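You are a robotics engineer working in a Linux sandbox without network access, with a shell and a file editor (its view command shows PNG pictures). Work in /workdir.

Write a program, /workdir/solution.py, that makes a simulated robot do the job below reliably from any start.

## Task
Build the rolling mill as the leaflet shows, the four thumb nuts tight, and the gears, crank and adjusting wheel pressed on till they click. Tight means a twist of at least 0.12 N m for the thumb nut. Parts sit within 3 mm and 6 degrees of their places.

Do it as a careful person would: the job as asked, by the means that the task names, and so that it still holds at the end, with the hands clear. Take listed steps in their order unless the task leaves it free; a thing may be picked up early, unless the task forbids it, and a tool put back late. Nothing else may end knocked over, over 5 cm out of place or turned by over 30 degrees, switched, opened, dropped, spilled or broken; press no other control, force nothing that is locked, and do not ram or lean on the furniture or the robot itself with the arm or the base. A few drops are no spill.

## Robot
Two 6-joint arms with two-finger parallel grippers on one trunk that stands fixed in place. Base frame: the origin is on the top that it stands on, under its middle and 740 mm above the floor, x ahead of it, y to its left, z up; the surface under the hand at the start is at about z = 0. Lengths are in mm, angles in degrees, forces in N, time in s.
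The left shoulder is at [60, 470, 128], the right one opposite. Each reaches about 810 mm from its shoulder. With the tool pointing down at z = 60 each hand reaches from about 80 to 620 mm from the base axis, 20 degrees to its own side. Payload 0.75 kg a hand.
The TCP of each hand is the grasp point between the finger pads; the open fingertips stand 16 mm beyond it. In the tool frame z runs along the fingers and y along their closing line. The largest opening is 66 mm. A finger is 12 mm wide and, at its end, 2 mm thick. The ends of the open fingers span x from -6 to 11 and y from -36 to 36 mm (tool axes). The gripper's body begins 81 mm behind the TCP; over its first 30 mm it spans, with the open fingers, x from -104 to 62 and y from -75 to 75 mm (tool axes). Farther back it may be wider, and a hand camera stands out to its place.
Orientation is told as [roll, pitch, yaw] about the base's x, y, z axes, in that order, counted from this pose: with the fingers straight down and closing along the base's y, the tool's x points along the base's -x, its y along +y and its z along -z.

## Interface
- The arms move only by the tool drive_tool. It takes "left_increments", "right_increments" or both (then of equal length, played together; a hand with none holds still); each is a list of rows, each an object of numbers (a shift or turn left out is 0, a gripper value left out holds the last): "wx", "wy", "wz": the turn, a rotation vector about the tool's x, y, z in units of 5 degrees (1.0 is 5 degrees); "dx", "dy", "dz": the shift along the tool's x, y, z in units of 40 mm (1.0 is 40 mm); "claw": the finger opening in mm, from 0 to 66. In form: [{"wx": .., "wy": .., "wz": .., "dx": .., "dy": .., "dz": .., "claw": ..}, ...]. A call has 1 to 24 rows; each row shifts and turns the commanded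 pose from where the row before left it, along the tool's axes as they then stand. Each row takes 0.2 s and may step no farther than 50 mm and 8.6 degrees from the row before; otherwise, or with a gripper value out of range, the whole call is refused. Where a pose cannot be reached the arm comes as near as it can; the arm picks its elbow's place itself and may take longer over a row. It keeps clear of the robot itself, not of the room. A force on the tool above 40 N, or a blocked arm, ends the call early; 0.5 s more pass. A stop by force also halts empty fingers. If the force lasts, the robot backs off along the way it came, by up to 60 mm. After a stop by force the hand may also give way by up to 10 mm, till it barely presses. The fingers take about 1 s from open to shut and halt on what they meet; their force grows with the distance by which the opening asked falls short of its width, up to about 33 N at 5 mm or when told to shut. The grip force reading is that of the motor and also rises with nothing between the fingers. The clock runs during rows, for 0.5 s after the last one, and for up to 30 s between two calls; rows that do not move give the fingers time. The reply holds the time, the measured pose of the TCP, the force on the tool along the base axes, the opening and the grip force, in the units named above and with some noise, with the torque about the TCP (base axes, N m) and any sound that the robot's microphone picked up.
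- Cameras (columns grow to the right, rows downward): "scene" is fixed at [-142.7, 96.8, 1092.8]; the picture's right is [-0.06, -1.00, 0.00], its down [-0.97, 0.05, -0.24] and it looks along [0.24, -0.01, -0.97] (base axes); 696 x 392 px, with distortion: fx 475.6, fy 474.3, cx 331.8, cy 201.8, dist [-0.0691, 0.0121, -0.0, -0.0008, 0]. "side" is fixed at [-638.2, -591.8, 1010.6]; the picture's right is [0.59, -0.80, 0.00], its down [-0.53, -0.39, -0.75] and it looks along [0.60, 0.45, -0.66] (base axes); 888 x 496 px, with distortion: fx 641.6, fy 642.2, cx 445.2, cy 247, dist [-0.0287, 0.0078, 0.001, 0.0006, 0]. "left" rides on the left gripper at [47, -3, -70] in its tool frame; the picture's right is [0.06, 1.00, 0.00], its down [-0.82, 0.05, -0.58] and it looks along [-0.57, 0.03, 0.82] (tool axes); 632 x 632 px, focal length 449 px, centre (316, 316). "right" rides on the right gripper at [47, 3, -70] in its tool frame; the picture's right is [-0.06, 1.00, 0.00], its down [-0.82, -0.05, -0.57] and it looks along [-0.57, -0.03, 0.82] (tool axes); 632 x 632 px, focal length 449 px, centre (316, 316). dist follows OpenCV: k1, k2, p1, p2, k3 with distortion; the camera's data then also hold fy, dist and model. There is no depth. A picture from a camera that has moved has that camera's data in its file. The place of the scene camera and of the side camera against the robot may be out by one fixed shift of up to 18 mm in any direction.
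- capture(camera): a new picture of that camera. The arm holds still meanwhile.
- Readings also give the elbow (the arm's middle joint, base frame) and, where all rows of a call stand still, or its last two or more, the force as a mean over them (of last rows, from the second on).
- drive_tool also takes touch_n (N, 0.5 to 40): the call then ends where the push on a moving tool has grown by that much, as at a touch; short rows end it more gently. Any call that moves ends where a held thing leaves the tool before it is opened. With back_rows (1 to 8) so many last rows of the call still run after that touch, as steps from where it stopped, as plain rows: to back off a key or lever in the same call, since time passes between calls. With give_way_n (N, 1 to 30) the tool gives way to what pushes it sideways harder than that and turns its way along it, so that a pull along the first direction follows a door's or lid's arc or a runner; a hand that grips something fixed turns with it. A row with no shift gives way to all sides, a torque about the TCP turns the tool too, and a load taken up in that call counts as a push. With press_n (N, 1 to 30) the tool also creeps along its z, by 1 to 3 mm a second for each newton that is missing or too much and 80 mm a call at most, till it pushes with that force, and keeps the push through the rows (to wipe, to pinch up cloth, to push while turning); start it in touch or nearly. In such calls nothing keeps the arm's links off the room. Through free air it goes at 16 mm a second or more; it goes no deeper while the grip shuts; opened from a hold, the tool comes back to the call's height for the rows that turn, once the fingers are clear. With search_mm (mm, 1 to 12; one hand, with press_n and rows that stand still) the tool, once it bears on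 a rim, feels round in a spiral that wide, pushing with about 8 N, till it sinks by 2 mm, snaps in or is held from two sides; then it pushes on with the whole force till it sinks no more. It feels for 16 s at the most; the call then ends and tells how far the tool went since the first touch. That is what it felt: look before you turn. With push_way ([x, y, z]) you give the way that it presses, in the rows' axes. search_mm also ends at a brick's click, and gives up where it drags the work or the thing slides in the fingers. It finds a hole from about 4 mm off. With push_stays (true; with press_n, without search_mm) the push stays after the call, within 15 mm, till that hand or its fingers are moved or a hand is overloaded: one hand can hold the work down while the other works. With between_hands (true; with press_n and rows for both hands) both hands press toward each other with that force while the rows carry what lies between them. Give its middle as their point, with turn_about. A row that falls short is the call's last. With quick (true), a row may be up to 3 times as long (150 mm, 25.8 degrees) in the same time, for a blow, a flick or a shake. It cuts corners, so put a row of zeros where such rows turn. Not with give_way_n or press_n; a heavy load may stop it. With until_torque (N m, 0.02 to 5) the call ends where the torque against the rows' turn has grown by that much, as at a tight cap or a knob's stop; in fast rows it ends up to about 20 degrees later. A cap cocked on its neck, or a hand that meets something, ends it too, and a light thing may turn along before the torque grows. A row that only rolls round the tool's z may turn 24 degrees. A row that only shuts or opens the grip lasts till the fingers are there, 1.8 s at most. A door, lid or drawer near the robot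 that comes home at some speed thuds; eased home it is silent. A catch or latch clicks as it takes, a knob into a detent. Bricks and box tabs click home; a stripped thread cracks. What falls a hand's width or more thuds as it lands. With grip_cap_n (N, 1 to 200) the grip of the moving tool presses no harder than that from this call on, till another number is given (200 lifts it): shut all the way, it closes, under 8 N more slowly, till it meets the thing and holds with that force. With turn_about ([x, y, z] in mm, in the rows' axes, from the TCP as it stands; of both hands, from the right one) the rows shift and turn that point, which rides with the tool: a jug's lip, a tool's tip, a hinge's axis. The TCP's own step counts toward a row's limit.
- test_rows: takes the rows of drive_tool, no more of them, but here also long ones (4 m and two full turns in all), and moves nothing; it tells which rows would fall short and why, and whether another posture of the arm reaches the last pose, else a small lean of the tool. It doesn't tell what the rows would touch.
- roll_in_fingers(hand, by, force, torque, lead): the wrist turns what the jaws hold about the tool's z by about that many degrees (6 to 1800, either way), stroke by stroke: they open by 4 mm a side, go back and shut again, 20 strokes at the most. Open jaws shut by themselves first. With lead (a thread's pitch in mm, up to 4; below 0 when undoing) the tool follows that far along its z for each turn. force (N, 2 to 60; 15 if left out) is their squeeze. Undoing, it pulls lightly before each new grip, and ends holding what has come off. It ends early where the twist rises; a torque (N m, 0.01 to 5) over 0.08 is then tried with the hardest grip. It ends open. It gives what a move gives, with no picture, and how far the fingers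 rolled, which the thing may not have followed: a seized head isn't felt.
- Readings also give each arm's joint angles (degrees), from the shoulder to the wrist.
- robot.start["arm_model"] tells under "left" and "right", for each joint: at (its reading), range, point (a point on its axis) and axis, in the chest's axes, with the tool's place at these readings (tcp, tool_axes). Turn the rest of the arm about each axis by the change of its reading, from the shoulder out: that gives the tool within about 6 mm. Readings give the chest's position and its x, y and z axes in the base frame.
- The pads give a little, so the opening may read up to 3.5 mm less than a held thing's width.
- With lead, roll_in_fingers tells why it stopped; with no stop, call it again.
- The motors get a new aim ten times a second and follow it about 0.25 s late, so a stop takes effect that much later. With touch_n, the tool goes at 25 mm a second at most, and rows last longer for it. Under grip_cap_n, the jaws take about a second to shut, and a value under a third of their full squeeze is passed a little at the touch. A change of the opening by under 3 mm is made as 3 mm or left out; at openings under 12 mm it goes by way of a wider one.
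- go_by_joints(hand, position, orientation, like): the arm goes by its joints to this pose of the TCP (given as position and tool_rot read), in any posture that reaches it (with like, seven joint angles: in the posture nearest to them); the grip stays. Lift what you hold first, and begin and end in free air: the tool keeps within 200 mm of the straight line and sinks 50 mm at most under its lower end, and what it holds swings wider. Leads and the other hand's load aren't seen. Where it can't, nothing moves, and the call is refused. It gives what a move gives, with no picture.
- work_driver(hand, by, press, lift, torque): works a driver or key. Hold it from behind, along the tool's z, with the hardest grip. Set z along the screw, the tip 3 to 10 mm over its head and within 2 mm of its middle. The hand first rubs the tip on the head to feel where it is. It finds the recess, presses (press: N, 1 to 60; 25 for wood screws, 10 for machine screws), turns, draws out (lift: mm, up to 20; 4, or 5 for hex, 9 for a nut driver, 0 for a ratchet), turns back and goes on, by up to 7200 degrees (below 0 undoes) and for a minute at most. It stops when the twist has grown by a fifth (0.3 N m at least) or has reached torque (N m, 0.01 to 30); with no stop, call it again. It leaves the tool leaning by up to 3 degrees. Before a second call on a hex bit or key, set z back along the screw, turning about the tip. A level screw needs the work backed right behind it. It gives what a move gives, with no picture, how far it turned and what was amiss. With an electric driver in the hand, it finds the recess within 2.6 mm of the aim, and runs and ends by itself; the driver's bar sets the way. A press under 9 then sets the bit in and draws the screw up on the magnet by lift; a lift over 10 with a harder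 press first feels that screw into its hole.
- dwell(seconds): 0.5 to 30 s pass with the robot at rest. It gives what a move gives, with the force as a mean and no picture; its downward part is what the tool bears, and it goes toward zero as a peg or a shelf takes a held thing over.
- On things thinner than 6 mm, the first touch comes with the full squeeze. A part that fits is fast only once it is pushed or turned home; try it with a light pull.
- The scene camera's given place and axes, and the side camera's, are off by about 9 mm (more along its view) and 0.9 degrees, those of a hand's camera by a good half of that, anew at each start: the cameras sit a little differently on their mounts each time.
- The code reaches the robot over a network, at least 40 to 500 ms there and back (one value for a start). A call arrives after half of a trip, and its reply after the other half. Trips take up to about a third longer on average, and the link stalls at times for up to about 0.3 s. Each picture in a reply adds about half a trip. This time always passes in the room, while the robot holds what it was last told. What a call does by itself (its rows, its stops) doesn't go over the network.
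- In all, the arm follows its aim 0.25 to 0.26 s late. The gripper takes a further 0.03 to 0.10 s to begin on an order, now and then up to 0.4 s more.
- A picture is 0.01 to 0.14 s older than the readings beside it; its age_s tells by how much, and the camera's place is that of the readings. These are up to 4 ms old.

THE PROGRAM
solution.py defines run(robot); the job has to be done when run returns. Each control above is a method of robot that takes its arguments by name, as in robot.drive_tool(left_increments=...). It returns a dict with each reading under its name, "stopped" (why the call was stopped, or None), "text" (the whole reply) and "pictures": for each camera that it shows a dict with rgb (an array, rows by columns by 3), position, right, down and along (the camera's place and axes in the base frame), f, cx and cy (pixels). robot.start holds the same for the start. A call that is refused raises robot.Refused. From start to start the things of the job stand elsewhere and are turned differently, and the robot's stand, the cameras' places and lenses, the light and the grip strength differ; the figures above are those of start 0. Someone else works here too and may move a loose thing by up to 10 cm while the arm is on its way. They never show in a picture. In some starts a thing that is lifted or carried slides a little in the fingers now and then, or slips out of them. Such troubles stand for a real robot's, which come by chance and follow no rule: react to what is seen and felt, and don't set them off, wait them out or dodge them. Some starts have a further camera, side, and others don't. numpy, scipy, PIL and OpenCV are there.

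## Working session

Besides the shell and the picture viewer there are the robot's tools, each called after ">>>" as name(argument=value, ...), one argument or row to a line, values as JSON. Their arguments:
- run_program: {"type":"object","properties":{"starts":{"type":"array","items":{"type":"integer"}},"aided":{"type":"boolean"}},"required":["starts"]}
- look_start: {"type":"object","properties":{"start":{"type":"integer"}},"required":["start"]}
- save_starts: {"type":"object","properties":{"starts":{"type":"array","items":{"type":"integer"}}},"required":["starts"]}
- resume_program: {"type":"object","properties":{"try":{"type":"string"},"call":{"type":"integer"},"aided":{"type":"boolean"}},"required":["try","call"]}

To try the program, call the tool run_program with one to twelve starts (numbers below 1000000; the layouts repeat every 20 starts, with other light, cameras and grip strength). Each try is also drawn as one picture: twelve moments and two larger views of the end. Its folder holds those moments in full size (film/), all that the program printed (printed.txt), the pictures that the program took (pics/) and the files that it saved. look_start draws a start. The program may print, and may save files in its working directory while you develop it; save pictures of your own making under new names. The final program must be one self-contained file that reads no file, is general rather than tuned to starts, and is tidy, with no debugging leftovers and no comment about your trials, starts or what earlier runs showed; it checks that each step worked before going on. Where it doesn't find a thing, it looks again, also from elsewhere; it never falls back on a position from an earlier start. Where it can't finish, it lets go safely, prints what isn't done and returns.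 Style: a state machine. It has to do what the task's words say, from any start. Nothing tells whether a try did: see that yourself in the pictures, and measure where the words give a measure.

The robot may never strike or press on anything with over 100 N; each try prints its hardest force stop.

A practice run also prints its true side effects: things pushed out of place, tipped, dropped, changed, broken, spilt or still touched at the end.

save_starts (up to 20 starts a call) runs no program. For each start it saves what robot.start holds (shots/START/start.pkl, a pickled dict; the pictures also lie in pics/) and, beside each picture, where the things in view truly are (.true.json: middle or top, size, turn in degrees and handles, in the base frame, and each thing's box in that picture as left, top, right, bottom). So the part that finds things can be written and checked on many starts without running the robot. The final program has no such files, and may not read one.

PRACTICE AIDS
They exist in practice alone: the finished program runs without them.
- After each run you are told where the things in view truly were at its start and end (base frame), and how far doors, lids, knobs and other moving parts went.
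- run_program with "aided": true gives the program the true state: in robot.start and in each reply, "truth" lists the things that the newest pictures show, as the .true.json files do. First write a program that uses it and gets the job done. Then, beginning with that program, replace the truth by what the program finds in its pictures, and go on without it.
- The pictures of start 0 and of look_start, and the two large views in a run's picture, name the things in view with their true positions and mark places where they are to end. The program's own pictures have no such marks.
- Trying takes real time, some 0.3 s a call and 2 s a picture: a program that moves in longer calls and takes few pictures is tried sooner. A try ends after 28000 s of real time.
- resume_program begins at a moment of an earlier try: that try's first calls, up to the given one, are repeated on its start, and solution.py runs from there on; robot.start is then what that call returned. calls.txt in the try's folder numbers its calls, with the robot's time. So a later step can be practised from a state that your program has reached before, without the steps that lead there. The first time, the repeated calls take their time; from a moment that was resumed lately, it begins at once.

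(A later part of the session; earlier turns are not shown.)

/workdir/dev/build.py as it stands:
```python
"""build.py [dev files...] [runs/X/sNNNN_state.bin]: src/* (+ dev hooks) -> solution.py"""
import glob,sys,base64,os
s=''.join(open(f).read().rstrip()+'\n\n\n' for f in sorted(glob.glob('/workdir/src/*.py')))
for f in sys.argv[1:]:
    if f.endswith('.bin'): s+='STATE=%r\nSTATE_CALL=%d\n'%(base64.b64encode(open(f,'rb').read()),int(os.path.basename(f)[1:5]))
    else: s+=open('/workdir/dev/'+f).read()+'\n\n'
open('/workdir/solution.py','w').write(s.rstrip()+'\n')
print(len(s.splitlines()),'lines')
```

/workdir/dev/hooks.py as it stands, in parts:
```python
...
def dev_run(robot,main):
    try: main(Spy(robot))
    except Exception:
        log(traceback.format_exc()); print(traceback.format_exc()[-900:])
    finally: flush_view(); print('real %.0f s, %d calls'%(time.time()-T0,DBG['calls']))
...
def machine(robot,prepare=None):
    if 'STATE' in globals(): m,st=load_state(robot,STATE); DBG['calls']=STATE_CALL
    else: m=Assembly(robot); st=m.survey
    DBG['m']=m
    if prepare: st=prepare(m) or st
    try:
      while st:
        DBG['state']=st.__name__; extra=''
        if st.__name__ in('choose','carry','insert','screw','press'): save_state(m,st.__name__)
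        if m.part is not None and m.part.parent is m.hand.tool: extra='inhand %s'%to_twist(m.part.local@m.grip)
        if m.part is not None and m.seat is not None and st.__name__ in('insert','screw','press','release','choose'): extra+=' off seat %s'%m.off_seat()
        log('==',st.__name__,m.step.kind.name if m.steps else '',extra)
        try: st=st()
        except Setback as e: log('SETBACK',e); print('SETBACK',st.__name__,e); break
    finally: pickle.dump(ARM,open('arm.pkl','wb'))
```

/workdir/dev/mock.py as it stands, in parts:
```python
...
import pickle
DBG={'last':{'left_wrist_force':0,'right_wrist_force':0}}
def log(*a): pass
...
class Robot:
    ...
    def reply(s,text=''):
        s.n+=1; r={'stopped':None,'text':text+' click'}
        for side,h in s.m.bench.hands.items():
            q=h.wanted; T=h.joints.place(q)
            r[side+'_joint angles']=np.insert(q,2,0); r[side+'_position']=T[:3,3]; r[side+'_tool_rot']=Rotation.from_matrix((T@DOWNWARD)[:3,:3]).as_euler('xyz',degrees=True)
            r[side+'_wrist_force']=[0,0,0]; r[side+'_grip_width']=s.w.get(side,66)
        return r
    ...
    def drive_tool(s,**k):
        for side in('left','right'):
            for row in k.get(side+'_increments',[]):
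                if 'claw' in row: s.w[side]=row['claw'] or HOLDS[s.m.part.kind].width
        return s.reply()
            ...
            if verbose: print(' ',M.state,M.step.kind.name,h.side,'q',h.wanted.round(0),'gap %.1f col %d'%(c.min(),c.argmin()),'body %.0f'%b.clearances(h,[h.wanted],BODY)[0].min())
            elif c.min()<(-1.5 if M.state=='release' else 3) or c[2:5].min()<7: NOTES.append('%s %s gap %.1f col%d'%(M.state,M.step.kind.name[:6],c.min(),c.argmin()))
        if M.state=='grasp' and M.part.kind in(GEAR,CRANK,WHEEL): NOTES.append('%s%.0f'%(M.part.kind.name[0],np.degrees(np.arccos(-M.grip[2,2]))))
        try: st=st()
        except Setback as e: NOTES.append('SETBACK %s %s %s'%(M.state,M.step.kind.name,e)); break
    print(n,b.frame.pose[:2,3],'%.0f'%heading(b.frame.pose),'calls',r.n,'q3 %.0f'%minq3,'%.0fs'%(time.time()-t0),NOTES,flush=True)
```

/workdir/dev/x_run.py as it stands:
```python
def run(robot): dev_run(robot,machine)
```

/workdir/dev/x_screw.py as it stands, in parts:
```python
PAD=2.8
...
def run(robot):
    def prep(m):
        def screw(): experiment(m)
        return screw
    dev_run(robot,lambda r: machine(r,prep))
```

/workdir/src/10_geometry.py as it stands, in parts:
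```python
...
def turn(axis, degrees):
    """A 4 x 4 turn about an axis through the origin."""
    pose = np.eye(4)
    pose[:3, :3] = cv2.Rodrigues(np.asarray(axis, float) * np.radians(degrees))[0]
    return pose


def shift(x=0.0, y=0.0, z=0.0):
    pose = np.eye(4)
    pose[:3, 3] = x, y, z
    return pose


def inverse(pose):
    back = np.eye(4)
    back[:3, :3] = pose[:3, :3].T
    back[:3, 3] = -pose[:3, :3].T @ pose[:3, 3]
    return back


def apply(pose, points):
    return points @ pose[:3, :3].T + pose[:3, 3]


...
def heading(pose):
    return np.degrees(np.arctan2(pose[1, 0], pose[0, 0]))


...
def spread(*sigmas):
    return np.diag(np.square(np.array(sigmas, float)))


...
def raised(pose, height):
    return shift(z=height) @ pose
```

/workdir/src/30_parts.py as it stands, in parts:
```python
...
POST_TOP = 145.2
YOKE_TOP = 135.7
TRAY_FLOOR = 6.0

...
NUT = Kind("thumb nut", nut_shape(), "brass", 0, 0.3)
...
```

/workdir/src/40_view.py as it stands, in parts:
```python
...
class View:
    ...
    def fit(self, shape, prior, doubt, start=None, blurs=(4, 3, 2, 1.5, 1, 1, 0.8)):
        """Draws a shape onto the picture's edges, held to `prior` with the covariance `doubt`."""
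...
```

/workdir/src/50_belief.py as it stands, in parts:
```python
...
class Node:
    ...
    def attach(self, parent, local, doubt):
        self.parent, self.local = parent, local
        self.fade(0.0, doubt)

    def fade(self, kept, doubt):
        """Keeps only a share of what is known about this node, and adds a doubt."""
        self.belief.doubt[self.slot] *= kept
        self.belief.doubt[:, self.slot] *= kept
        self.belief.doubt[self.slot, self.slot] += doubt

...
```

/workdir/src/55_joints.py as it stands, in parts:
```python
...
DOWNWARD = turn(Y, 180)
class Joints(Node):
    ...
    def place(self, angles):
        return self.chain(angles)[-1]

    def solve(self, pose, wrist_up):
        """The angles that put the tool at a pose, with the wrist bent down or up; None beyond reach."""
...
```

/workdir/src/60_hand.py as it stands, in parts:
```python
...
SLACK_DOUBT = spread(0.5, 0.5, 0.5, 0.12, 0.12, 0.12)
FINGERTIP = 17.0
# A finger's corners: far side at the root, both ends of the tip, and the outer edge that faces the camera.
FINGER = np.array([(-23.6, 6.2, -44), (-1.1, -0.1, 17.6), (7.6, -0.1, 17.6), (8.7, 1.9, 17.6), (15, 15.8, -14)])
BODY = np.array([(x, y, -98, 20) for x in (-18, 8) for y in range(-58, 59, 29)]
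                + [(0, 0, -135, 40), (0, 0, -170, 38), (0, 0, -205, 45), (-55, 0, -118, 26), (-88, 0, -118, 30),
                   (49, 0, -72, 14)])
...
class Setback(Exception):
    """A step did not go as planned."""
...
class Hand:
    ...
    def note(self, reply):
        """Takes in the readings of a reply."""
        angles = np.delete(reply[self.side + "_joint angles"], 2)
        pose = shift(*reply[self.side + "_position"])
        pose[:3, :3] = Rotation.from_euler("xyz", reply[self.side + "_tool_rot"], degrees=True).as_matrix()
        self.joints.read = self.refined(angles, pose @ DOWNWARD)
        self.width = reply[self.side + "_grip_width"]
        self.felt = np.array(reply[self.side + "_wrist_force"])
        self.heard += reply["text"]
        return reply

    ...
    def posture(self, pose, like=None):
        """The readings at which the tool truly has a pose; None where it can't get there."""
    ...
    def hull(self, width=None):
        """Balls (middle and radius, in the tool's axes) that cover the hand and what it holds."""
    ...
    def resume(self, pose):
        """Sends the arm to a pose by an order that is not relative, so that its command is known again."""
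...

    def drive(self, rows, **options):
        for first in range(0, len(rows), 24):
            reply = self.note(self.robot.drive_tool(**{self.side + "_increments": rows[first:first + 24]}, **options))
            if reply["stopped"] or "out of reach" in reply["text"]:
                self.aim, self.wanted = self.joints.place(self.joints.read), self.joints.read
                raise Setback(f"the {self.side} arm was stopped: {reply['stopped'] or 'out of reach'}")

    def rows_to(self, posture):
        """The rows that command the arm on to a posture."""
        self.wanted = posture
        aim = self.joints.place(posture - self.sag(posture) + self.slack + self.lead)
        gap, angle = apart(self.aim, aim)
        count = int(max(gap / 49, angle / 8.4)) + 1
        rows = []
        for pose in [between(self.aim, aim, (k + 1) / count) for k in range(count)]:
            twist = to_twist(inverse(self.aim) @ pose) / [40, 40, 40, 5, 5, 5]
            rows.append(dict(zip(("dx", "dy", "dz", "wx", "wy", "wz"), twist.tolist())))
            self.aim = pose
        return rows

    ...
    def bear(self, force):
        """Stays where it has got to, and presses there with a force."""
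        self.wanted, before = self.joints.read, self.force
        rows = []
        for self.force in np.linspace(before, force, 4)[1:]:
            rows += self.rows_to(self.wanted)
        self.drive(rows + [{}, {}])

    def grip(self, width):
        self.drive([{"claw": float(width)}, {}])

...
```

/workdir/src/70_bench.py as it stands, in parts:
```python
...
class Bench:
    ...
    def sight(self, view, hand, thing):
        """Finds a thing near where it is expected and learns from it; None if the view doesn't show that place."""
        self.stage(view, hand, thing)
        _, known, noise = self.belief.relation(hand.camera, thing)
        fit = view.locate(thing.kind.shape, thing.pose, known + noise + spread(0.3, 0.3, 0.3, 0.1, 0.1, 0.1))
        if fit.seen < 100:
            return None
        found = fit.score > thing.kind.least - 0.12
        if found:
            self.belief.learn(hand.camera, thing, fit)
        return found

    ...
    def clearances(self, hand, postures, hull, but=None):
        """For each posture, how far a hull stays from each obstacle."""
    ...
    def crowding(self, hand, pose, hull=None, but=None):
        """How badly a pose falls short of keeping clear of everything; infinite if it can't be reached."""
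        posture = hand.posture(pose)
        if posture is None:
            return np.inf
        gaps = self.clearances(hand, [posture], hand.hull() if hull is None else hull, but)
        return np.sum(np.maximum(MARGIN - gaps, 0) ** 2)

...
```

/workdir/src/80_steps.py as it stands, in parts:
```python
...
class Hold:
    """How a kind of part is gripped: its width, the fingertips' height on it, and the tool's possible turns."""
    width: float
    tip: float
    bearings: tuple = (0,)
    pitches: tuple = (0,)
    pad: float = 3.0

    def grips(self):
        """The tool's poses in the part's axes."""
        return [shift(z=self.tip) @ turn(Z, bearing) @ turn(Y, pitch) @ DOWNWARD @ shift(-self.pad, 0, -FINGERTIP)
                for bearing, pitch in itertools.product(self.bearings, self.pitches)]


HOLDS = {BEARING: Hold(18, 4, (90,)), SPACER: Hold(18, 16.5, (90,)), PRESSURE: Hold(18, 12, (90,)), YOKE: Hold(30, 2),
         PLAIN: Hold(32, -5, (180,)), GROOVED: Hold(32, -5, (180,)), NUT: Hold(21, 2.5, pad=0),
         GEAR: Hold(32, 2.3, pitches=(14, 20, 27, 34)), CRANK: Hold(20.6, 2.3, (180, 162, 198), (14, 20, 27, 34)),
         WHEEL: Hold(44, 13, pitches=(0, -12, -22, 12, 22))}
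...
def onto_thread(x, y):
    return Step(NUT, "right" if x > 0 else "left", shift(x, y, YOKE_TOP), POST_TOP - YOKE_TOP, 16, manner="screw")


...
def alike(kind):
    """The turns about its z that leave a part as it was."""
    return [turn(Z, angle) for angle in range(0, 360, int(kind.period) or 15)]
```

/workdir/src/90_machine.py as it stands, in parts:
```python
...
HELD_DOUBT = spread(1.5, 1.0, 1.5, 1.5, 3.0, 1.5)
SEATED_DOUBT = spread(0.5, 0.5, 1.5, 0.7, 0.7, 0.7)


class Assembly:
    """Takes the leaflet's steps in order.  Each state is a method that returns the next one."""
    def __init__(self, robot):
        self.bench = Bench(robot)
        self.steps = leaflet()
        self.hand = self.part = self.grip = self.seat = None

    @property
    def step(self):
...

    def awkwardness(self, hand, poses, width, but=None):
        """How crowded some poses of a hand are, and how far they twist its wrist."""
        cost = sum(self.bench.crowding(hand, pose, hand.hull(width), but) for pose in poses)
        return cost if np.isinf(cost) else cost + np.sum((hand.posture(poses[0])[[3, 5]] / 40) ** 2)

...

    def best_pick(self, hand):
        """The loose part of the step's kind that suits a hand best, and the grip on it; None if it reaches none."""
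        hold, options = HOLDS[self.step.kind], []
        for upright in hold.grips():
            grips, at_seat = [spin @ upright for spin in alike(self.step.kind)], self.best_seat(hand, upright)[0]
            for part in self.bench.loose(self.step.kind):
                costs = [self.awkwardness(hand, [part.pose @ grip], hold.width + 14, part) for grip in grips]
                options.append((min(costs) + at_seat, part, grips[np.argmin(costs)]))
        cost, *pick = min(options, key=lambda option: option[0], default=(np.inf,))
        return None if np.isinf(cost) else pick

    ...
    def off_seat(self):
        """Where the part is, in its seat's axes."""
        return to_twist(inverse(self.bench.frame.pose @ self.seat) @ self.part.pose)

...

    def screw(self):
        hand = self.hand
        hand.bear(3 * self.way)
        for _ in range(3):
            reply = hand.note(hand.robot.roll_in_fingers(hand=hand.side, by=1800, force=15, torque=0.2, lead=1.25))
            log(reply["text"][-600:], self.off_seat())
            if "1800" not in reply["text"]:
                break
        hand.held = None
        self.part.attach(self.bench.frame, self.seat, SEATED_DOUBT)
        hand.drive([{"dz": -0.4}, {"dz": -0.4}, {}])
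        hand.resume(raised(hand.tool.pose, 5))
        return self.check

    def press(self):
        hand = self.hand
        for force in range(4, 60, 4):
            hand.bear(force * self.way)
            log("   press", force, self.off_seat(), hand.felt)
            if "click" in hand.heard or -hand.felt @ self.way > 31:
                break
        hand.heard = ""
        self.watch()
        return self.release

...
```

View /workdir/runs/021_start28/v0550.jpg

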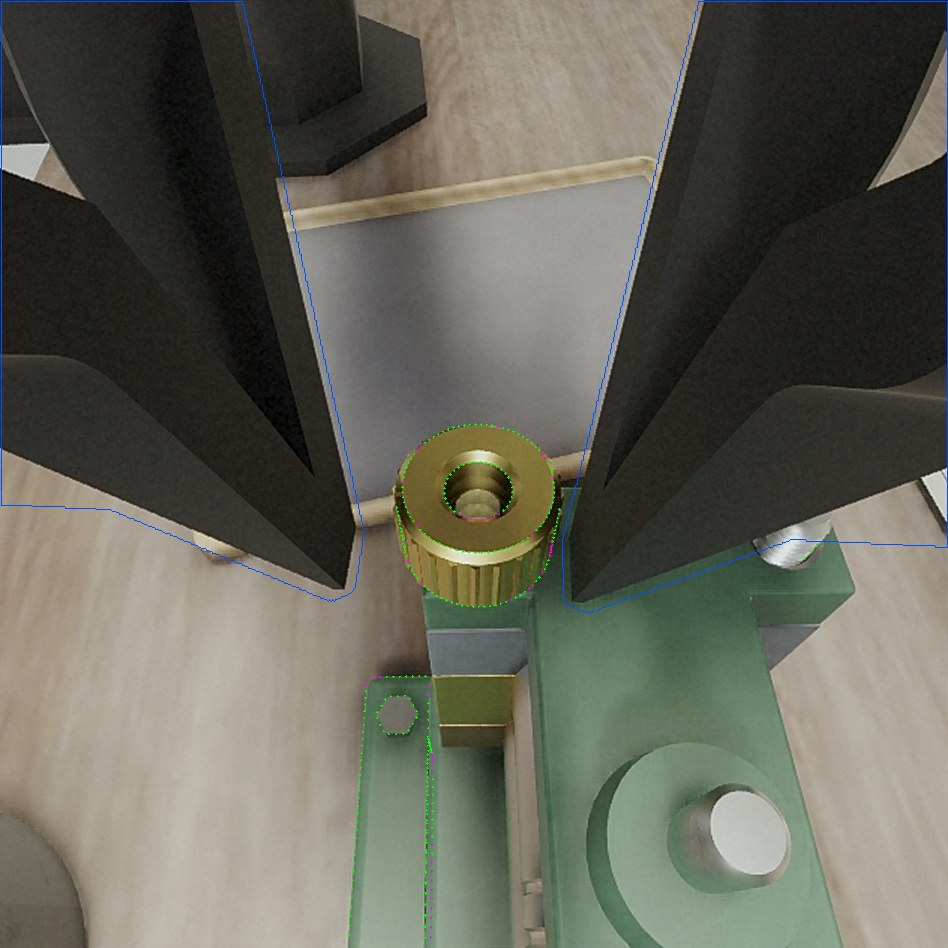

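```bash
cd /workdir; python3 - <<'E'
p='src/60_hand.py'; s=open(p).read()
old=s[s.index("    def drive(self, rows, **options):"):s.index("    def rows_to(self")]
new='''    def send(self, rows, **options):
        """Plays rows, and tells why they were cut short, if they were."""
        for first in range(0, len(rows), 24):
            reply = self.note(self.robot.drive_tool(**{self.side + "_increments": rows[first:first + 24]}, **options))
            if reply["stopped"] or "out of reach" in reply["text"]:
                self.aim, self.wanted = self.joints.place(self.joints.read), self.joints.read
                return reply["stopped"] or "out of reach"
        return None

    def drive(self, rows):
        stop = self.send(rows)
        if stop:
            raise Setback(f"the {self.side} arm was stopped: {stop}")

    def nudge(self, way):
        """Shifts the command along the tool's axes.  Like `roll`, it needs a `resume` before the next path."""
        count = int(np.linalg.norm(way) / 8) + 1
        self.drive([dict(zip(("dx", "dy", "dz"), (way / count / 40).tolist()))] * count)

    @property
    def rolled(self):
        return self.joints.sign * self.joints.read[5]

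    def roll(self, claw, angle, pace, **options):
        """Sets the grip, then rolls the hand round what is between its pads, so many degrees a row."""
        count = int(abs(angle - self.rolled) / pace) + 1
        rows = [{"claw": float(claw)}] + [{"wz": float(angle - self.rolled) / count / 5}] * count
        return self.send(rows, turn_about=[PAD, 0, 0], **options)

'''
s=s.replace(old,new)
s=s.replace("FINGERTIP = 17.0\n","FINGERTIP, PAD = 17.0, 3.0\n")
s=s.replace('''        self.felt = np.array(reply[self.side + "_wrist_force"])
''','''        self.felt = np.array(reply[self.side + "_wrist_force"])
        self.twist = -np.array(reply[self.side + "_wrist_torque"]) @ (pose @ DOWNWARD)[:3, 2]
''')
open(p,'w').write(s)

p='src/80_steps.py'; s=open(p).read()
s=s.replace("    pad: float = 3.0\n","").replace("shift(-self.pad, 0, -FINGERTIP)","shift(-PAD, 0, -FINGERTIP)").replace("Hold(21, 2.5, pad=0)","Hold(21, 2.5)")
open(p,'w').write(s)

p='src/90_machine.py'; s=open(p).read()
old=s[s.index("    def awkwardness("):s.index("    def best_pick(")]
new='''    def awkwardness(self, hand, poses, width, but=None, roll=0):
        """How crowded some poses of a hand are, and how far they twist its wrist from a roll."""
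        cost = sum(self.bench.crowding(hand, pose, hand.hull(width), but) for pose in poses)
        return cost if np.isinf(cost) else cost + np.sum((hand.posture(poses[0])[[3, 5]] - [0, hand.joints.sign * roll]) ** 2) / 1600

    def best_seat(self, hand, grip):
        """Of the step's equal seats, the one that suits a grip best, and its awkwardness."""
        step, options = self.step, []
        roll = -FULL_ROLL + 20 if step.manner == "screw" else 0
        for spin in alike(step.kind):
            poses = [self.bench.frame.pose @ step.seat @ spin @ shift(z=height) @ grip for height in (step.early, step.reach + 6)]
            options.append((self.awkwardness(hand, poses, HOLDS[step.kind].width + 8, self.part, roll), step.seat @ spin))
        return min(options, key=lambda option: option[0])

'''
s=s.replace(old,new)
old=s[s.index("    def screw(self):"):s.index("    def press(self):")]
new='''    def sweep(self):
        """The longest range of the wrist's roll over which the hand keeps clear where it stands."""
        hand, rolls = self.hand, np.arange(-FULL_ROLL, FULL_ROLL + 1, 20)
        postures = [np.r_[hand.joints.read[:5], hand.joints.sign * roll] for roll in rolls]
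        blocked = self.bench.clearances(hand, postures, BODY).min(axis=1) < 8
        free = max(np.split(rolls, np.flatnonzero(np.diff(blocked)) + 1), key=lambda run: len(run) * ~blocked[rolls == run[0]][0])
        return free[0], free[-1]

    def screw(self):
        """Leaves the nut to its thread."""
        hand, part = self.hand, self.part
        hand.bear(1.5 * self.way)
        part.attach(self.bench.frame, self.seat @ shift(z=self.off_seat()[2]), SEATED_DOUBT)
        hand.held, self.strokes, self.bound = None, 0, False
        return self.stroke

    def stroke(self):
        """Turns the nut till the wrist is at its end or the nut binds; slowly where it may.

        The nut is tight when it lies on the yoke and, taken anew after binding, binds again at once.
        """
        hand, begun = self.hand, self.hand.rolled
        low = self.off_seat()[2] < 2.8
        stop = hand.roll(0, self.sweep()[1], 4 if self.bound else 8 if low else 24, until_torque=TIGHT)
        log("   stroke", begun, hand.rolled, stop, hand.twist, hand.width, hand.felt, self.off_nut(), DBG['last']['t'])
        bound = "torque" in (stop or "")
        if bound and self.bound and low and hand.rolled - begun < 25:
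            hand.grip(HOLDS[NUT].width + 10)
            return self.withdraw
        self.bound, self.strokes = bound, self.strokes + 1
        if self.strokes > 30:
            raise Setback("the thumb nut does not come tight")
        return self.regrip

    def off_nut(self):
        """The way from the fingertips to where they take the nut on its thread, in the tool's axes."""
        spot = apply(self.bench.frame.pose @ self.seat, max(self.off_seat()[2] - 1.5, 3.5) * Z)
        return apply(inverse(self.hand.tool.pose), spot) - [PAD, 0, FINGERTIP]

    def regrip(self):
        """Opens the fingers, rolls them back, sees how far the nut has got, and centres them on it."""
        bench, hand = self.bench, self.hand
        if np.hypot(*self.off_nut()[:2]) > 6:
            hand.nudge(-18 * Z)
        hand.roll(HOLDS[NUT].width + 10, self.sweep()[0], 24)
        view = bench.view(hand)
        self.part.fade(1.0, spread(0.1, 0.1, 1.5, 0.1, 0.1, 0))
        bench.sight(view, hand, bench.frame)
        if not bench.sight(view, hand, self.part):
            raise Setback("the thumb nut is not on its post")
        log("   nut", self.off_seat(), self.off_nut())
        for _ in range(8):
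            way = self.off_nut()
            if np.all(np.abs(way) < [1.5, 2.5, 2.2]):
                break
            hand.nudge(0.7 * way * [1, 1, np.hypot(*way[:2]) < 4])
            log("   nudge", self.off_nut())
        return self.stroke

    def withdraw(self):
        self.hand.nudge(-24 * Z)
        self.hand.resume(raised(self.hand.tool.pose, 5))
        return self.check

'''
s=s.replace(old,new)
s=s.replace("SEATED_DOUBT = spread(0.5, 0.5, 1.5, 0.7, 0.7, 0.7)\n","SEATED_DOUBT = spread(0.5, 0.5, 1.5, 0.7, 0.7, 0.7)\nFULL_ROLL = 160\nTIGHT = 0.16  # N m\n")
s=s.replace("""        self.hand = self.part = self.grip = self.seat = None
""","""        self.hand = self.part = self.grip = self.seat = None
        self.strokes, self.bound = 0, False
""")
open(p,'w').write(s)

p='dev/mock.py'; s=open(p).read()
s=s.replace("r[side+'_wrist_force']=[0,0,0];","r[side+'_wrist_force']=r[side+'_wrist_torque']=[0,0,0];")
s=s.replace("DBG={'last':{","DBG={'last':{'t':0,")
s=s.replace("        try: st=st()\n","        if M.state=='stroke':\n            sw=M.sweep()\n            if sw!=(-160,160) or h.rolled>-120: NOTES.append('sweep %s from %.0f'%(sw,h.rolled))\n            M.part.local=M.seat; st=M.withdraw\n        try: st=st()\n")
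open(p,'w').write(s)
E
(python3 dev/mock.py 0 1 2 3 4 5 6 7 8 9 > /tmp/m1.txt & python3 dev/mock.py 10 11 12 13 14 15 16 17 18 19 > /tmp/m2.txt; wait); cat /tmp/m1.txt /tmp/m2.txt | cut -c1-420
```

```text
0 [129.  60.] -80 calls 523 q3 22 19s ['route reach bottom col0 gap 2 (ends 2)', 'release pressu gap -1.9 col12', 'release thumb  gap -2.4 col14', 'grasp thumb  gap 2.1 col14', 'release thumb  gap -2.4 col14', 'grasp thumb  gap 2.1 col14', 'sweep (np.int64(-160), np.int64(160)) from -117', 'sweep (np.int64(-60), np.int64(160)) from -136', 'g14', 'g14', 'c14', 'a0']
1 [203.  16.] -117 calls 521 q3 42 25s ['release pressu gap -1.9 col12', 'release thumb  gap -2.4 col14', 'grasp thumb  gap 2.1 col14', 'release thumb  gap -2.4 col14', 'grasp thumb  gap 2.1 col14', 'g14', 'g14', 'c14', 'a0']
2 [174.  17.] -99 calls 527 q3 46 17s ['release pressu gap -1.9 col12', 'release pressu gap -1.9 col12', 'release thumb  gap -2.4 col14', 'grasp thumb  gap 2.1 col14', 'release thumb  gap -2.4 col14', 'grasp thumb  gap 2.1 col14', 'g14', 'g14', 'c14', 'a0']
3 [154.  36.] -103 calls 523 q3 36 19s ['route reach bottom col0 gap 4 (ends 4)', 'release pressu gap -1.9 col12', 'release pressu gap -1.9 col12', 'release thumb  gap -2.4 col14', 'grasp thumb  gap 2.1 col14', 'release thumb  gap -2.4 col14', 'grasp thumb  gap 2.1 col14', 'sweep (np.int64(-60), np.int64(160)) from -144', 'g14', 'g14', 'c14', 'a0']
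4 [131.  22.] -70 calls 529 q3 47 17s ['release pressu gap -1.9 col12', 'release thumb  gap -2.4 col14', 'grasp thumb  gap 2.1 col14', 'sweep (np.int64(-160), np.int64(40)) from -135', 'release thumb  gap -2.4 col14', 'grasp thumb  gap 2.1 col14', 'sweep (np.int64(-60), np.int64(160)) from -133', 'g14', 'g14', 'c14', 'a0']
5 [154.  26.] -107 calls 526 q3 43 30s ['release pressu gap -1.9 col12', 'release thumb  gap -2.4 col14', 'grasp thumb  gap 2.1 col14', 'release thumb  gap -2.4 col14', 'grasp thumb  gap 2.1 col14', 'sweep (np.int64(-60), np.int64(160)) from -140', 'g14', 'g14', 'c14', 'a0']
6 [169.  -2.] -61 calls 526 q3 35 46s ['route reach bottom col0 gap 7 (ends 7)', 'release pressu gap -1.9 col12', 'release thumb  gap -2.4 col14', 'grasp thumb  gap 2.1 col14', 'release thumb  gap -2.4 col14', 'grasp thumb  gap 2.1 col14', 'g14', 'g14', 'route carry gear col4 gap 5 (ends 54)', 'c14', 'a0']
7 [158.  34.] -65 calls 527 q3 37 15s ['release pressu gap -1.9 col12', 'release pressu gap -1.9 col12', 'release thumb  gap -2.4 col14', 'grasp thumb  gap 2.1 col14', 'release thumb  gap -2.4 col14', 'grasp thumb  gap 2.1 col14', 'g14', 'g14', 'c14', 'a0']
8 [173.   8.] -94 calls 527 q3 41 17s ['release pressu gap -1.9 col12', 'release thumb  gap -2.4 col14', 'grasp thumb  gap 2.1 col14', 'release thumb  gap -2.4 col14', 'grasp thumb  gap 2.1 col14', 'sweep (np.int64(-160), np.int64(160)) from -113', 'g14', 'g14', 'c14', 'a0']
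9 [188.  47.] -114 calls 519 q3 25 16s ['route reach bottom col0 gap 4 (ends 4)', 'release thumb  gap -2.4 col14', 'grasp thumb  gap 2.1 col14', 'release thumb  gap -2.4 col14', 'grasp thumb  gap 2.1 col14', 'g14', 'g14', 'c14', 'a0']
10 [153.  26.] -76 calls 534 q3 43 23s ['release pressu gap -1.9 col12', 'release pressu gap -1.9 col12', 'release thumb  gap -2.4 col14', 'grasp thumb  gap 2.1 col14', 'release thumb  gap -2.4 col14', 'grasp thumb  gap 2.1 col14', 'sweep (np.int64(-160), np.int64(160)) from -119', 'g14', 'g14', 'c14', 'a0']
11 [158.  21.] -69 calls 529 q3 45 17s ['release pressu gap -1.9 col12', 'release pressu gap -1.9 col12', 'release thumb  gap -2.4 col14', 'grasp thumb  gap 2.1 col14', 'sweep (np.int64(-160), np.int64(60)) from -147', 'release thumb  gap -2.4 col14', 'grasp thumb  gap 2.1 col14', 'g14', 'g14', 'c14', 'a0']
12 [172.  46.] -116 calls 521 q3 22 31s ['route reach bottom col0 gap 2 (ends 2)', 'release pressu gap -1.9 col12', 'release thumb  gap -2.4 col14', 'grasp thumb  gap 2.1 col14', 'release thumb  gap -2.4 col14', 'grasp thumb  gap 2.1 col14', 'sweep (np.int64(-80), np.int64(160)) from -147', 'g14', 'g14', 'c14', 'a0']
13 [202.  14.] -62 calls 520 q3 39 31s ['release pressu gap -1.9 col12', 'release thumb  gap -2.4 col14', 'grasp thumb  gap 2.1 col14', 'release thumb  gap -2.4 col14', 'grasp thumb  gap 2.1 col14', 'g14', 'g20', 'grasp crank gap -0.4 col2', 'c27', 'route carry crank col4 gap 3 (ends 3)', 'route reach adjust col4 gap 6 (ends 4)', 'a0']
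14 [189.  14.] -68 calls 532 q3 42 19s ['release thumb  gap -2.4 col14', 'grasp thumb  gap 2.1 col14', 'release thumb  gap -2.4 col14', 'grasp thumb  gap 2.1 col14', 'g14', 'g14', 'c14', 'a0']
15 [134.  11.] -88 calls 526 q3 47 18s ['route reach bottom col0 gap 7 (ends 7)', 'release pressu gap -1.9 col12', 'release pressu gap -1.9 col12', 'release thumb  gap -2.4 col14', 'grasp thumb  gap 2.1 col14', 'sweep (np.int64(-160), np.int64(40)) from -145', 'release thumb  gap -2.4 col14', 'grasp thumb  gap 2.1 col14', 'sweep (np.int64(-160), np.int64(160)) from -109', 'sweep (np.int64(-40), np.int64(160)) from -1
16 [180.  -2.] -64 calls 530 q3 32 27s ['release pressu gap -1.9 col12', 'release thumb  gap -2.4 col14', 'grasp thumb  gap 2.1 col14', 'release thumb  gap -2.4 col14', 'grasp thumb  gap 2.1 col14', 'g14', 'g14', 'c14', 'a0']
17 [141.  29.] -95 calls 520 q3 43 28s ['route reach bottom col0 gap 4 (ends 4)', 'release pressu gap -1.9 col12', 'release pressu gap -1.9 col12', 'release thumb  gap -2.4 col14', 'grasp thumb  gap 2.1 col14', 'release thumb  gap -2.4 col14', 'grasp thumb  gap 2.1 col14', 'sweep (np.int64(-160), np.int64(160)) from -115', 'sweep (np.int64(-60), np.int64(160)) from -137', 'g14', 'g14', 'c14', 'a0']
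18 [202.  39.] -115 calls 517 q3 26 17s ['route reach bottom col0 gap -6 (ends -6)', 'release pressu gap -1.9 col12', 'release pressu gap -1.9 col12', 'release thumb  gap -2.4 col14', 'grasp thumb  gap 2.1 col14', 'release thumb  gap -2.4 col14', 'grasp thumb  gap 2.1 col14', 'g14', 'g14', 'c14', 'a0']
19 [187.  10.] -79 calls 530 q3 40 17s ['release pressu gap -1.9 col12', 'release thumb  gap -2.4 col14', 'grasp thumb  gap 2.1 col14', 'release thumb  gap -2.4 col14', 'grasp thumb  gap 2.1 col14', 'sweep (np.int64(-160), np.int64(160)) from -112', 'g14', 'g14', 'c14', 'a0']
```

```bash
cd /workdir; python3 - <<'E'
p='src/90_machine.py'; s=open(p).read()
old=s[s.index("    def sweep(self):"):s.index("    def screw(self):")]
s=s.replace(old,"")
s=s.replace('''        roll = -FULL_ROLL + 20 if step.manner == "screw" else 0
''','''        roll = self.sweep(hand)[0] + 15 if step.manner == "screw" else 0
''')
s=s.replace('''    def best_seat(self, hand, grip):''','''    def sweep(self, hand):
        """The ends of the longest range over which a hand's wrist may roll at the step's seat."""
        rolls = np.arange(-FULL_ROLL, FULL_ROLL + 1, 20)
        pose = self.bench.frame.pose @ self.step.seat @ DOWNWARD @ shift(z=-FINGERTIP)
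        arm = hand.joints.solve(pose, False)[:5] - hand.joints.local[:5]
        gaps = self.bench.clearances(hand, [np.r_[arm, hand.joints.sign * roll] for roll in rolls], BODY)[:, 1:].min(axis=1)
        clear = gaps > min(6, np.median(gaps))
        runs = [rolls[list(run)] for free, run in itertools.groupby(range(len(rolls)), clear.__getitem__) if free]
        return max(runs, key=len)[[0, -1]]

    def best_seat(self, hand, grip):''')
s=s.replace("self.sweep()[","self.sweep(hand)[")
open(p,'w').write(s)
p='dev/mock.py'; s=open(p).read()
s=s.replace("sw=M.sweep()","sw=tuple(map(int,M.sweep(h)))").replace("h.rolled>-120","h.rolled>-100")
s=s.replace("elif c.min()<(-1.5 if M.state=='release' else 3)","elif c.min()<(-2.5 if M.state=='release' else 2)")
open(p,'w').write(s)
E
(python3 dev/mock.py 0 4 > /tmp/m1.txt & python3 dev/mock.py 15 17 > /tmp/m2.txt; wait); cat /tmp/m1.txt /tmp/m2.txt | cut -c1-420
sed -i "s/if st.__name__ in('choose','carry','insert','screw','press')/if st.__name__ in('choose','carry','align','insert','screw','press')/" dev/hooks.py
python3 dev/build.py runs/018_start28/s0494_screw.bin hooks.py x_run.py
```

```text
0 [129.  60.] -80 calls 522 q3 22 18s ['route reach bottom col0 gap 2 (ends 2)', 'sweep (-160, 40) from -139', 'sweep (-60, 160) from -46', 'g14', 'g14', 'c14', 'a0']
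4 [131.  22.] -70 calls 528 q3 47 18s ['sweep (-160, 40) from -150', 'sweep (-60, 160) from -43', 'g14', 'g14', 'c14', 'a0']
15 [134.  11.] -88 calls 526 q3 47 19s ['route reach bottom col0 gap 7 (ends 7)', 'sweep (-160, 40) from -145', 'sweep (-60, 160) from -39', 'g14', 'g14', 'grasp crank gap 2.1 col2', 'c14', 'a0']
17 [141.  29.] -95 calls 519 q3 43 26s ['route reach bottom col0 gap 4 (ends 4)', 'sweep (-60, 160) from -47', 'g14', 'g14', 'c14', 'a0']
1663 lines
```

>>> resume_program(
  try="018_start28",
  call=494,
)

```text
start 28: the program ran to its end; ended at 824 s after 51 calls; force stops 0; side effects: mill nut is still touched; picture: runs/022_start28/film.png
truly, at the start (base frame, mm): mill frame middle [173.0, 8.0, 73.0], turned -94.0 degrees; bottom bearing middle [84.0, 275.0, 16.0], turned -80.0 degrees; bottom bearing middle [168.0, 291.0, 16.0], turned -80.0 degrees; spacer bearing middle [94.0, 224.0, 23.0], turned -80.0 degrees; spacer bearing middle [177.0, 240.0, 23.0], turned -80.0 degrees; pressure block middle [103.0, 173.0, 17.0], turned -80.0 degrees; pressure block middle [187.0, 189.0, 17.0], turned -80.0 degrees; plain roller middle [216.0, -234.0, 22.0], turned 3.0 degrees; grooved roller middle [280.0, -222.0, 22.0], turned 3.0 degrees; yoke middle [257.0, 254.0, 22.0], turned -80.0 degrees; thumb nut middle [29.0, -160.0, 13.0], turned -87.0 degrees; thumb nut middle [31.0, -212.0, 13.0], turned -87.0 degrees; thumb nut middle [34.0, -264.0, 13.0], turned -87.0 degrees; thumb nut middle [37.0, -316.0, 13.0], turned -87.0 degrees; gear middle [145.0, -158.0, 13.0], turned -87.0 degrees; gear middle [148.0, -224.0, 13.0], turned -87.0 degrees
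truly, at the end (base frame, mm): mill frame middle [173.0, 8.0, 73.0], turned -94.0 degrees; bottom bearing middle [175.0, 49.0, 60.0], turned 86.0 degrees; bottom bearing middle [170.0, -32.0, 60.0], turned -94.0 degrees; spacer bearing middle [176.0, 49.0, 87.0], turned 86.0 degrees; spacer bearing middle [171.0, -31.0, 87.0], turned -94.0 degrees; pressure block middle [176.0, 49.0, 114.0], turned -94.0 degrees; pressure block middle [170.0, -32.0, 114.0], turned -94.0 degrees; plain roller middle [172.0, -6.0, 70.0], turned -4.0 degrees; grooved roller middle [173.0, 3.0, 103.0], turned -4.0 degrees; yoke middle [173.0, 9.0, 140.0], turned -94.0 degrees; thumb nut middle [170.0, -18.0, 192.0], turned 154.0 degrees; thumb nut middle [154.0, 50.0, 144.0], turned -164.0 degrees; thumb nut middle [34.0, -264.0, 13.0], turned -87.0 degrees; thumb nut middle [37.0, -316.0, 13.0], turned -87.0 degrees; gear middle [145.0, -158.0, 13.0], turned -87.0 degrees; gear middle [148.0, -224.0, 13.0], turned -87.0 degrees
SETBACK align the thumb nut is not seen in the fingers
real 386 s, 545 calls
```

```bash
cd /workdir; cat runs/022_start28/log.txt | grep -v "sight.*True" | cut -c1-250
```

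```text
[ 494    1] == screw thumb nut inhand [-0.64 -0.15  0.36 -0.44 -2.01 -0.  ] off seat [ 0.44 -0.29  8.75  0.26 -1.17  0.15]
[ 495   11] == stroke thumb nut 
[ 496   29]    stroke -27.26940278354678 158.45169225453728 None 0.09213192661319944 18.3 [  3.4 -14.1   6.1] [-4.4   0.76  3.68] 719.0
[ 496   29] == regrip thumb nut 
[ 498   45]    nut [ 0.07  0.01  8.37  0.3   0.89 -0.  ] [ 0.98 -4.94 -5.59]
[ 499   47]    nudge [ 3.14 -2.49 -5.63]
[ 500   48]    nudge [ 3.27 -1.58 -5.42]
[ 501   49]    nudge [-0.37  0.21  1.66]
[ 501   49] == stroke thumb nut 
[ 502   77]    stroke -158.66420520479022 159.43776020140206 None 0.06349840319666637 18.6 [0.2 0.9 3.6] [-0.86  0.9   0.48] 729.7
[ 502   77] == regrip thumb nut 
[ 504   88]    nut [-0.03 -0.01  7.22  0.6   1.07 -0.  ] [-2.64  2.12 -1.33]
[ 505   89]    nudge [-0.02  2.48 -0.53]
[ 505   89] == stroke thumb nut 
[ 506  108]    stroke -158.93208399610126 158.4069523780357 None 0.08045080025697668 18.6 [ 1.2 -6.   1.4] [-0.19  0.76 -0.69] 739.0
[ 506  108] == regrip thumb nut 
[ 508  122]    nut [-0.09 -0.01  6.11  0.59  1.25  0.  ] [-0.37  0.93  0.33]
[ 508  122] == stroke thumb nut 
[ 509  145]    stroke -158.56658774933288 158.4630712449653 None 0.07786923142353298 18.6 [ 0.4 -2.5  0. ] [-0.12  0.69 -0.23] 748.0
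[ 509  145] == regrip thumb nut 
[ 511  154]    nut [-0.1   0.01  5.2   0.59  1.27  0.  ] [-0.7   1.42  1.52]
[ 511  154] == stroke thumb nut 
[ 512  177]    stroke -158.73635314801055 158.75963137241612 None 0.07806650335749231 18.6 [ 1.2 -5.4  0.3] [-0.64  0.92  0.79] 756.2
[ 512  177] == regrip thumb nut 
[ 514  191]    nut [-0.07  0.03  3.98  0.62  1.26  0.  ] [-1.49  1.16  2.16]
[ 514  191] == stroke thumb nut 
[ 515  216]    stroke -158.5641863990465 158.52803141685152 None 0.06505552888642199 18.3 [ 0.8 -6.2  0.1] [-1.66  0.86  1.18] 765.4
[ 515  216] == regrip thumb nut 
[ 517  228]    nut [-0.11  0.14  3.07  0.49  1.3   0.  ] [-0.83  1.1   1.71]
[ 517  228] == stroke thumb nut 
[ 518  255]    stroke -158.5527551556793 158.66826431110772 None 0.08426531980377035 18.6 [ 1.  -6.8  0.1] [-0.43  0.81  1.27] 774.2
[ 518  255] == regrip thumb nut 
[ 520  268]    nut [-0.15  0.2   2.22  0.39  1.36  0.  ] [-1.08  1.21  1.46]
[ 520  268] == stroke thumb nut 
[ 521  307]   <drive_tool> stopped in row 24 (left hand): the torque grew by the amount asked; the commanded pose is now the measured one
[ 521  307]    stroke -158.91291441271275 16.549780443308094 stopped in row 24 (left hand): the torque grew by the amount asked; the commanded pose is now the measured one -0.261902411102676 18.6 [-1.4  2.  -0.8] [-0.96 -0.9   1.29] 785.7
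[ 521  307] == regrip thumb nut 
[ 523  319]    nut [-0.2   0.18  1.67  0.52  1.33  0.  ] [-1.78  0.21 -1.55]
[ 524  326]    nudge [ 0.71  0.85 -1.85]
[ 524  326] == stroke thumb nut 
[ 525  336]   <drive_tool> stopped in row 4 (left hand): the torque grew by the amount asked; the commanded pose is now the measured one
[ 525  336]    stroke -159.85035202058498 -157.47215431398865 stopped in row 4 (left hand): the torque grew by the amount asked; the commanded pose is now the measured one -0.12204747082975712 18.6 [-0.4  1.4  0.6] [ 2.12  0.63 -2.02] 791.0
[ 526  340]    grip 31 -> 30.7 0.0
[ 526  340] == withdraw thumb nut 
[ 528  342] == check thumb nut 
[ 529  344]    grip 66 -> 65.5 0.0
[ 530  345] == choose thumb nut  off seat [-0.17  0.18  1.51  0.49  1.26  0.  ]
[ 530  345] == choose thumb nut  off seat [-0.17  0.18  1.51  0.49  1.26  0.  ]
[ 531  352]    travel l [310. 400. 230.] off [ 1.68  1.    0.75 -0.22 -0.06 -0.15] q [ 14. -19. 110.   1.  91.  15.]
[ 531  352] == reach thumb nut 
[ 532  358]    travel r [  19.72 -154.75   95.58] off [-0.49 -2.01  1.07  0.22  0.62 -0.01] q [ 99.  -0. 118.  -4.  60. -22.]
[ 535  362]    creep r 1 off [-0.3 -0.5 -0.2  0.3 -0.  -0.4]
[ 540  368]    creep r 4 off [ 1.2 -0.   0.7 -0.1  0.4 -0.2]
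[ 540  368] == grasp thumb nut 
[ 541  370]    grip 0 -> 18.6 33.1
[ 543  374] == carry thumb nut inhand [-1.07 -0.05  0.81  0.04 -0.75 -0.01]
[ 544  385]    travel r [169.29 -16.64 205.95] off [ 1.26 -0.45 -0.97 -0.06 -0.01  0.02] q [79. 23. 64. -4. 91. 82.]
[ 544  385] == align thumb nut inhand [-1.07 -0.05  0.81  0.04 -0.75 -0.01]
[ 545  386]    sight r thumb nut False 0.41  685 [-0.06  0.05 -0.32 -0.19 -0.17 -0.  ]
[ 545  386] SETBACK the thumb nut is not seen in the fingers
```

```bash
cd /workdir; python3 - <<'E'
import cv2,numpy as np
ims=[cv2.imread('runs/022_start28/v%04d.jpg'%k)[380:700,310:630] for k in (543,545)]
cv2.imwrite('/tmp/a.png',cv2.resize(np.hstack(ims),None,fx=2,fy=2,interpolation=cv2.INTER_CUBIC))
E
grep -n "sight" runs/022_start28/log.txt | tail -5
```

```text
64:[ 530  345]    sight l thumb nut True 0.72  763 [ 0.12 -0.1  -0.08 -0.03 -0.11  0.  ]
70:[ 533  360]    sight r thumb nut True 0.74  632 [ 3.39 -1.61 -0.57  0.06 -0.06  0.01]
72:[ 536  363]    sight r thumb nut True 0.77  847 [ 0.16  0.45 -0.94 -0.01 -0.04 -0.02]
76:[ 543  374]    sight r thumb nut True 0.57  682 [-0.63  1.23 -0.88  0.67  0.34  0.01]
80:[ 545  386]    sight r thumb nut False 0.41  685 [-0.06  0.05 -0.32 -0.19 -0.17 -0.  ]
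```

View /tmp/a.png

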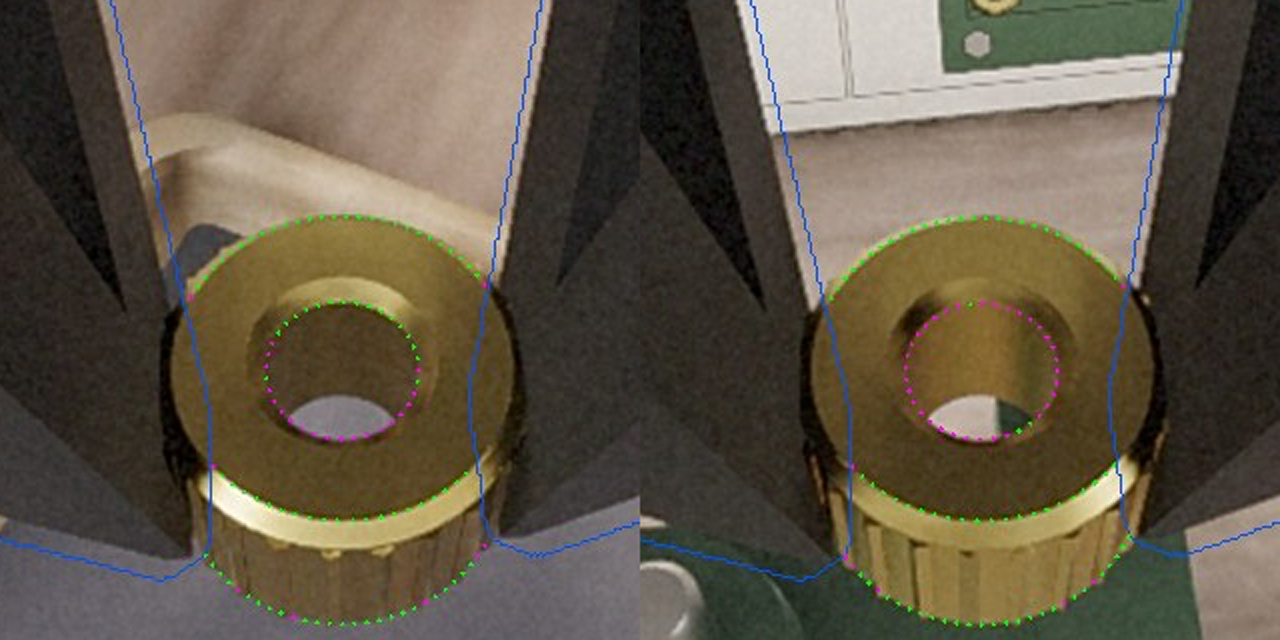

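```bash
cd /workdir; python3 - <<'E'
p='src/70_bench.py'; s=open(p).read()
s=s.replace("found = fit.score > thing.kind.least - 0.12","found = fit.score > thing.kind.least - (0.25 if thing is hand.held else 0.12)")
open(p,'w').write(s)
p='src/30_parts.py'; s=open(p).read()
s=s.replace("YOKE_TOP = 135.7\n","YOKE_TOP = 136.0\nNUT_SEAT = 137.0\n")
open(p,'w').write(s)
p='src/80_steps.py'; s=open(p).read()
s=s.replace('shift(x, y, YOKE_TOP), POST_TOP - YOKE_TOP, 16','shift(x, y, NUT_SEAT), POST_TOP - NUT_SEAT, 15')
open(p,'w').write(s)
p='src/90_machine.py'; s=open(p).read()
old=s[s.index("    def stroke(self):"):s.index("    def regrip(self):")]
new='''    def stroke(self):
        """Turns the nut till the wrist is at its end or the nut binds; slowly where it may."""
        hand = self.hand
        self.strokes += 1
        if self.strokes > 30:
            raise Setback("the thumb nut does not come tight")
        stop = hand.roll(0, self.sweep(hand)[1], 8 if self.off_seat()[2] < 2.1 else 24, until_torque=BINDING)
        log("   stroke", hand.rolled, stop, hand.twist, hand.width, hand.felt, self.off_nut(), DBG['last']['t'])
        self.bound = "torque" in (stop or "")
        return self.regrip

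    def tighten(self):
        """Twists a nut that has bound as hard as the pads can, and measures that twist."""
        hand, twists = self.hand, []
        for _ in range(3):
            hand.roll(0, hand.rolled + 4, 2)
            twists.append(hand.twist)
        log("   tighten", twists, hand.width, self.off_nut())
        self.bound = False
        if np.median(twists) < TIGHT:
            return self.regrip
        if self.off_seat()[2] > 2:
            raise Setback("the thumb nut binds before it is down")
        hand.grip(HOLDS[NUT].width + 10)
        return self.withdraw

    def off_nut(self):
        """The way from the fingertips to where they take the nut on its thread, in the tool's axes."""
        spot = apply(self.bench.frame.pose @ self.seat, max(self.off_seat()[2] - 1.5, 2.5) * Z)
        return apply(inverse(self.hand.tool.pose), spot) - [PAD, 0, FINGERTIP]

'''
s=s.replace(old,new)
s=s.replace('''            log("   nudge", self.off_nut())
        return self.stroke''','''            log("   nudge", self.off_nut())
        return self.tighten if self.bound else self.stroke''')
s=s.replace("TIGHT = 0.16  # N m\n","BINDING, TIGHT = 0.16, 0.19  # N m; a reading of the twist includes up to 0.07 of the wrist's friction\n")
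open(p,'w').write(s)
E
cat > dev/x_skip.py <<'E'
def run(robot):
    def prep(m):
        m.steps=m.steps[:1]+[s for s in m.steps[1:] if s.kind is not NUT]
        m.seat=m.step.seat@turn(Z,heading(m.seat))
    dev_run(robot,lambda r: machine(r,prep))
E
python3 dev/build.py runs/018_start28/s0494_screw.bin hooks.py x_skip.py
```

```text
1676 lines
```

>>> resume_program(
  try="018_start28",
  call=494,
)

```text
start 28: the program ran to its end; ended at 862 s after 86 calls; force stops 0; side effects: none; picture: runs/023_start28/film.png
truly, at the start (base frame, mm): mill frame middle [173.0, 8.0, 73.0], turned -94.0 degrees; bottom bearing middle [84.0, 275.0, 16.0], turned -80.0 degrees; bottom bearing middle [168.0, 291.0, 16.0], turned -80.0 degrees; spacer bearing middle [94.0, 224.0, 23.0], turned -80.0 degrees; spacer bearing middle [177.0, 240.0, 23.0], turned -80.0 degrees; pressure block middle [103.0, 173.0, 17.0], turned -80.0 degrees; pressure block middle [187.0, 189.0, 17.0], turned -80.0 degrees; plain roller middle [216.0, -234.0, 22.0], turned 3.0 degrees; grooved roller middle [280.0, -222.0, 22.0], turned 3.0 degrees; yoke middle [257.0, 254.0, 22.0], turned -80.0 degrees; thumb nut middle [29.0, -160.0, 13.0], turned -87.0 degrees; thumb nut middle [31.0, -212.0, 13.0], turned -87.0 degrees; thumb nut middle [34.0, -264.0, 13.0], turned -87.0 degrees; thumb nut middle [37.0, -316.0, 13.0], turned -87.0 degrees; gear middle [145.0, -158.0, 13.0], turned -87.0 degrees; gear middle [148.0, -224.0, 13.0], turned -87.0 degrees
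truly, at the end (base frame, mm): mill frame middle [173.0, 9.0, 73.0], turned -94.0 degrees; bottom bearing middle [176.0, 49.0, 60.0], turned 86.0 degrees; bottom bearing middle [171.0, -31.0, 60.0], turned -93.0 degrees; spacer bearing middle [176.0, 49.0, 87.0], turned 86.0 degrees; spacer bearing middle [171.0, -31.0, 87.0], turned -93.0 degrees; pressure block middle [176.0, 49.0, 114.0], turned -94.0 degrees; pressure block middle [171.0, -31.0, 114.0], turned -94.0 degrees; plain roller middle [172.0, -5.0, 70.0], turned -3.0 degrees; grooved roller middle [173.0, 4.0, 103.0], turned -3.0 degrees; yoke middle [173.0, 9.0, 140.0], turned -94.0 degrees; thumb nut middle [29.0, -160.0, 13.0], turned -87.0 degrees; thumb nut middle [154.0, 50.0, 144.0], turned -164.0 degrees; thumb nut middle [34.0, -264.0, 13.0], turned -87.0 degrees; thumb nut middle [37.0, -316.0, 13.0], turned -87.0 degrees; gear middle [145.0, -158.0, 13.0], turned -87.0 degrees; gear middle [170.0, -48.0, 70.0], turned -3.0 degrees
SETBACK check the gear is not on its seat
real 591 s, 580 calls
```

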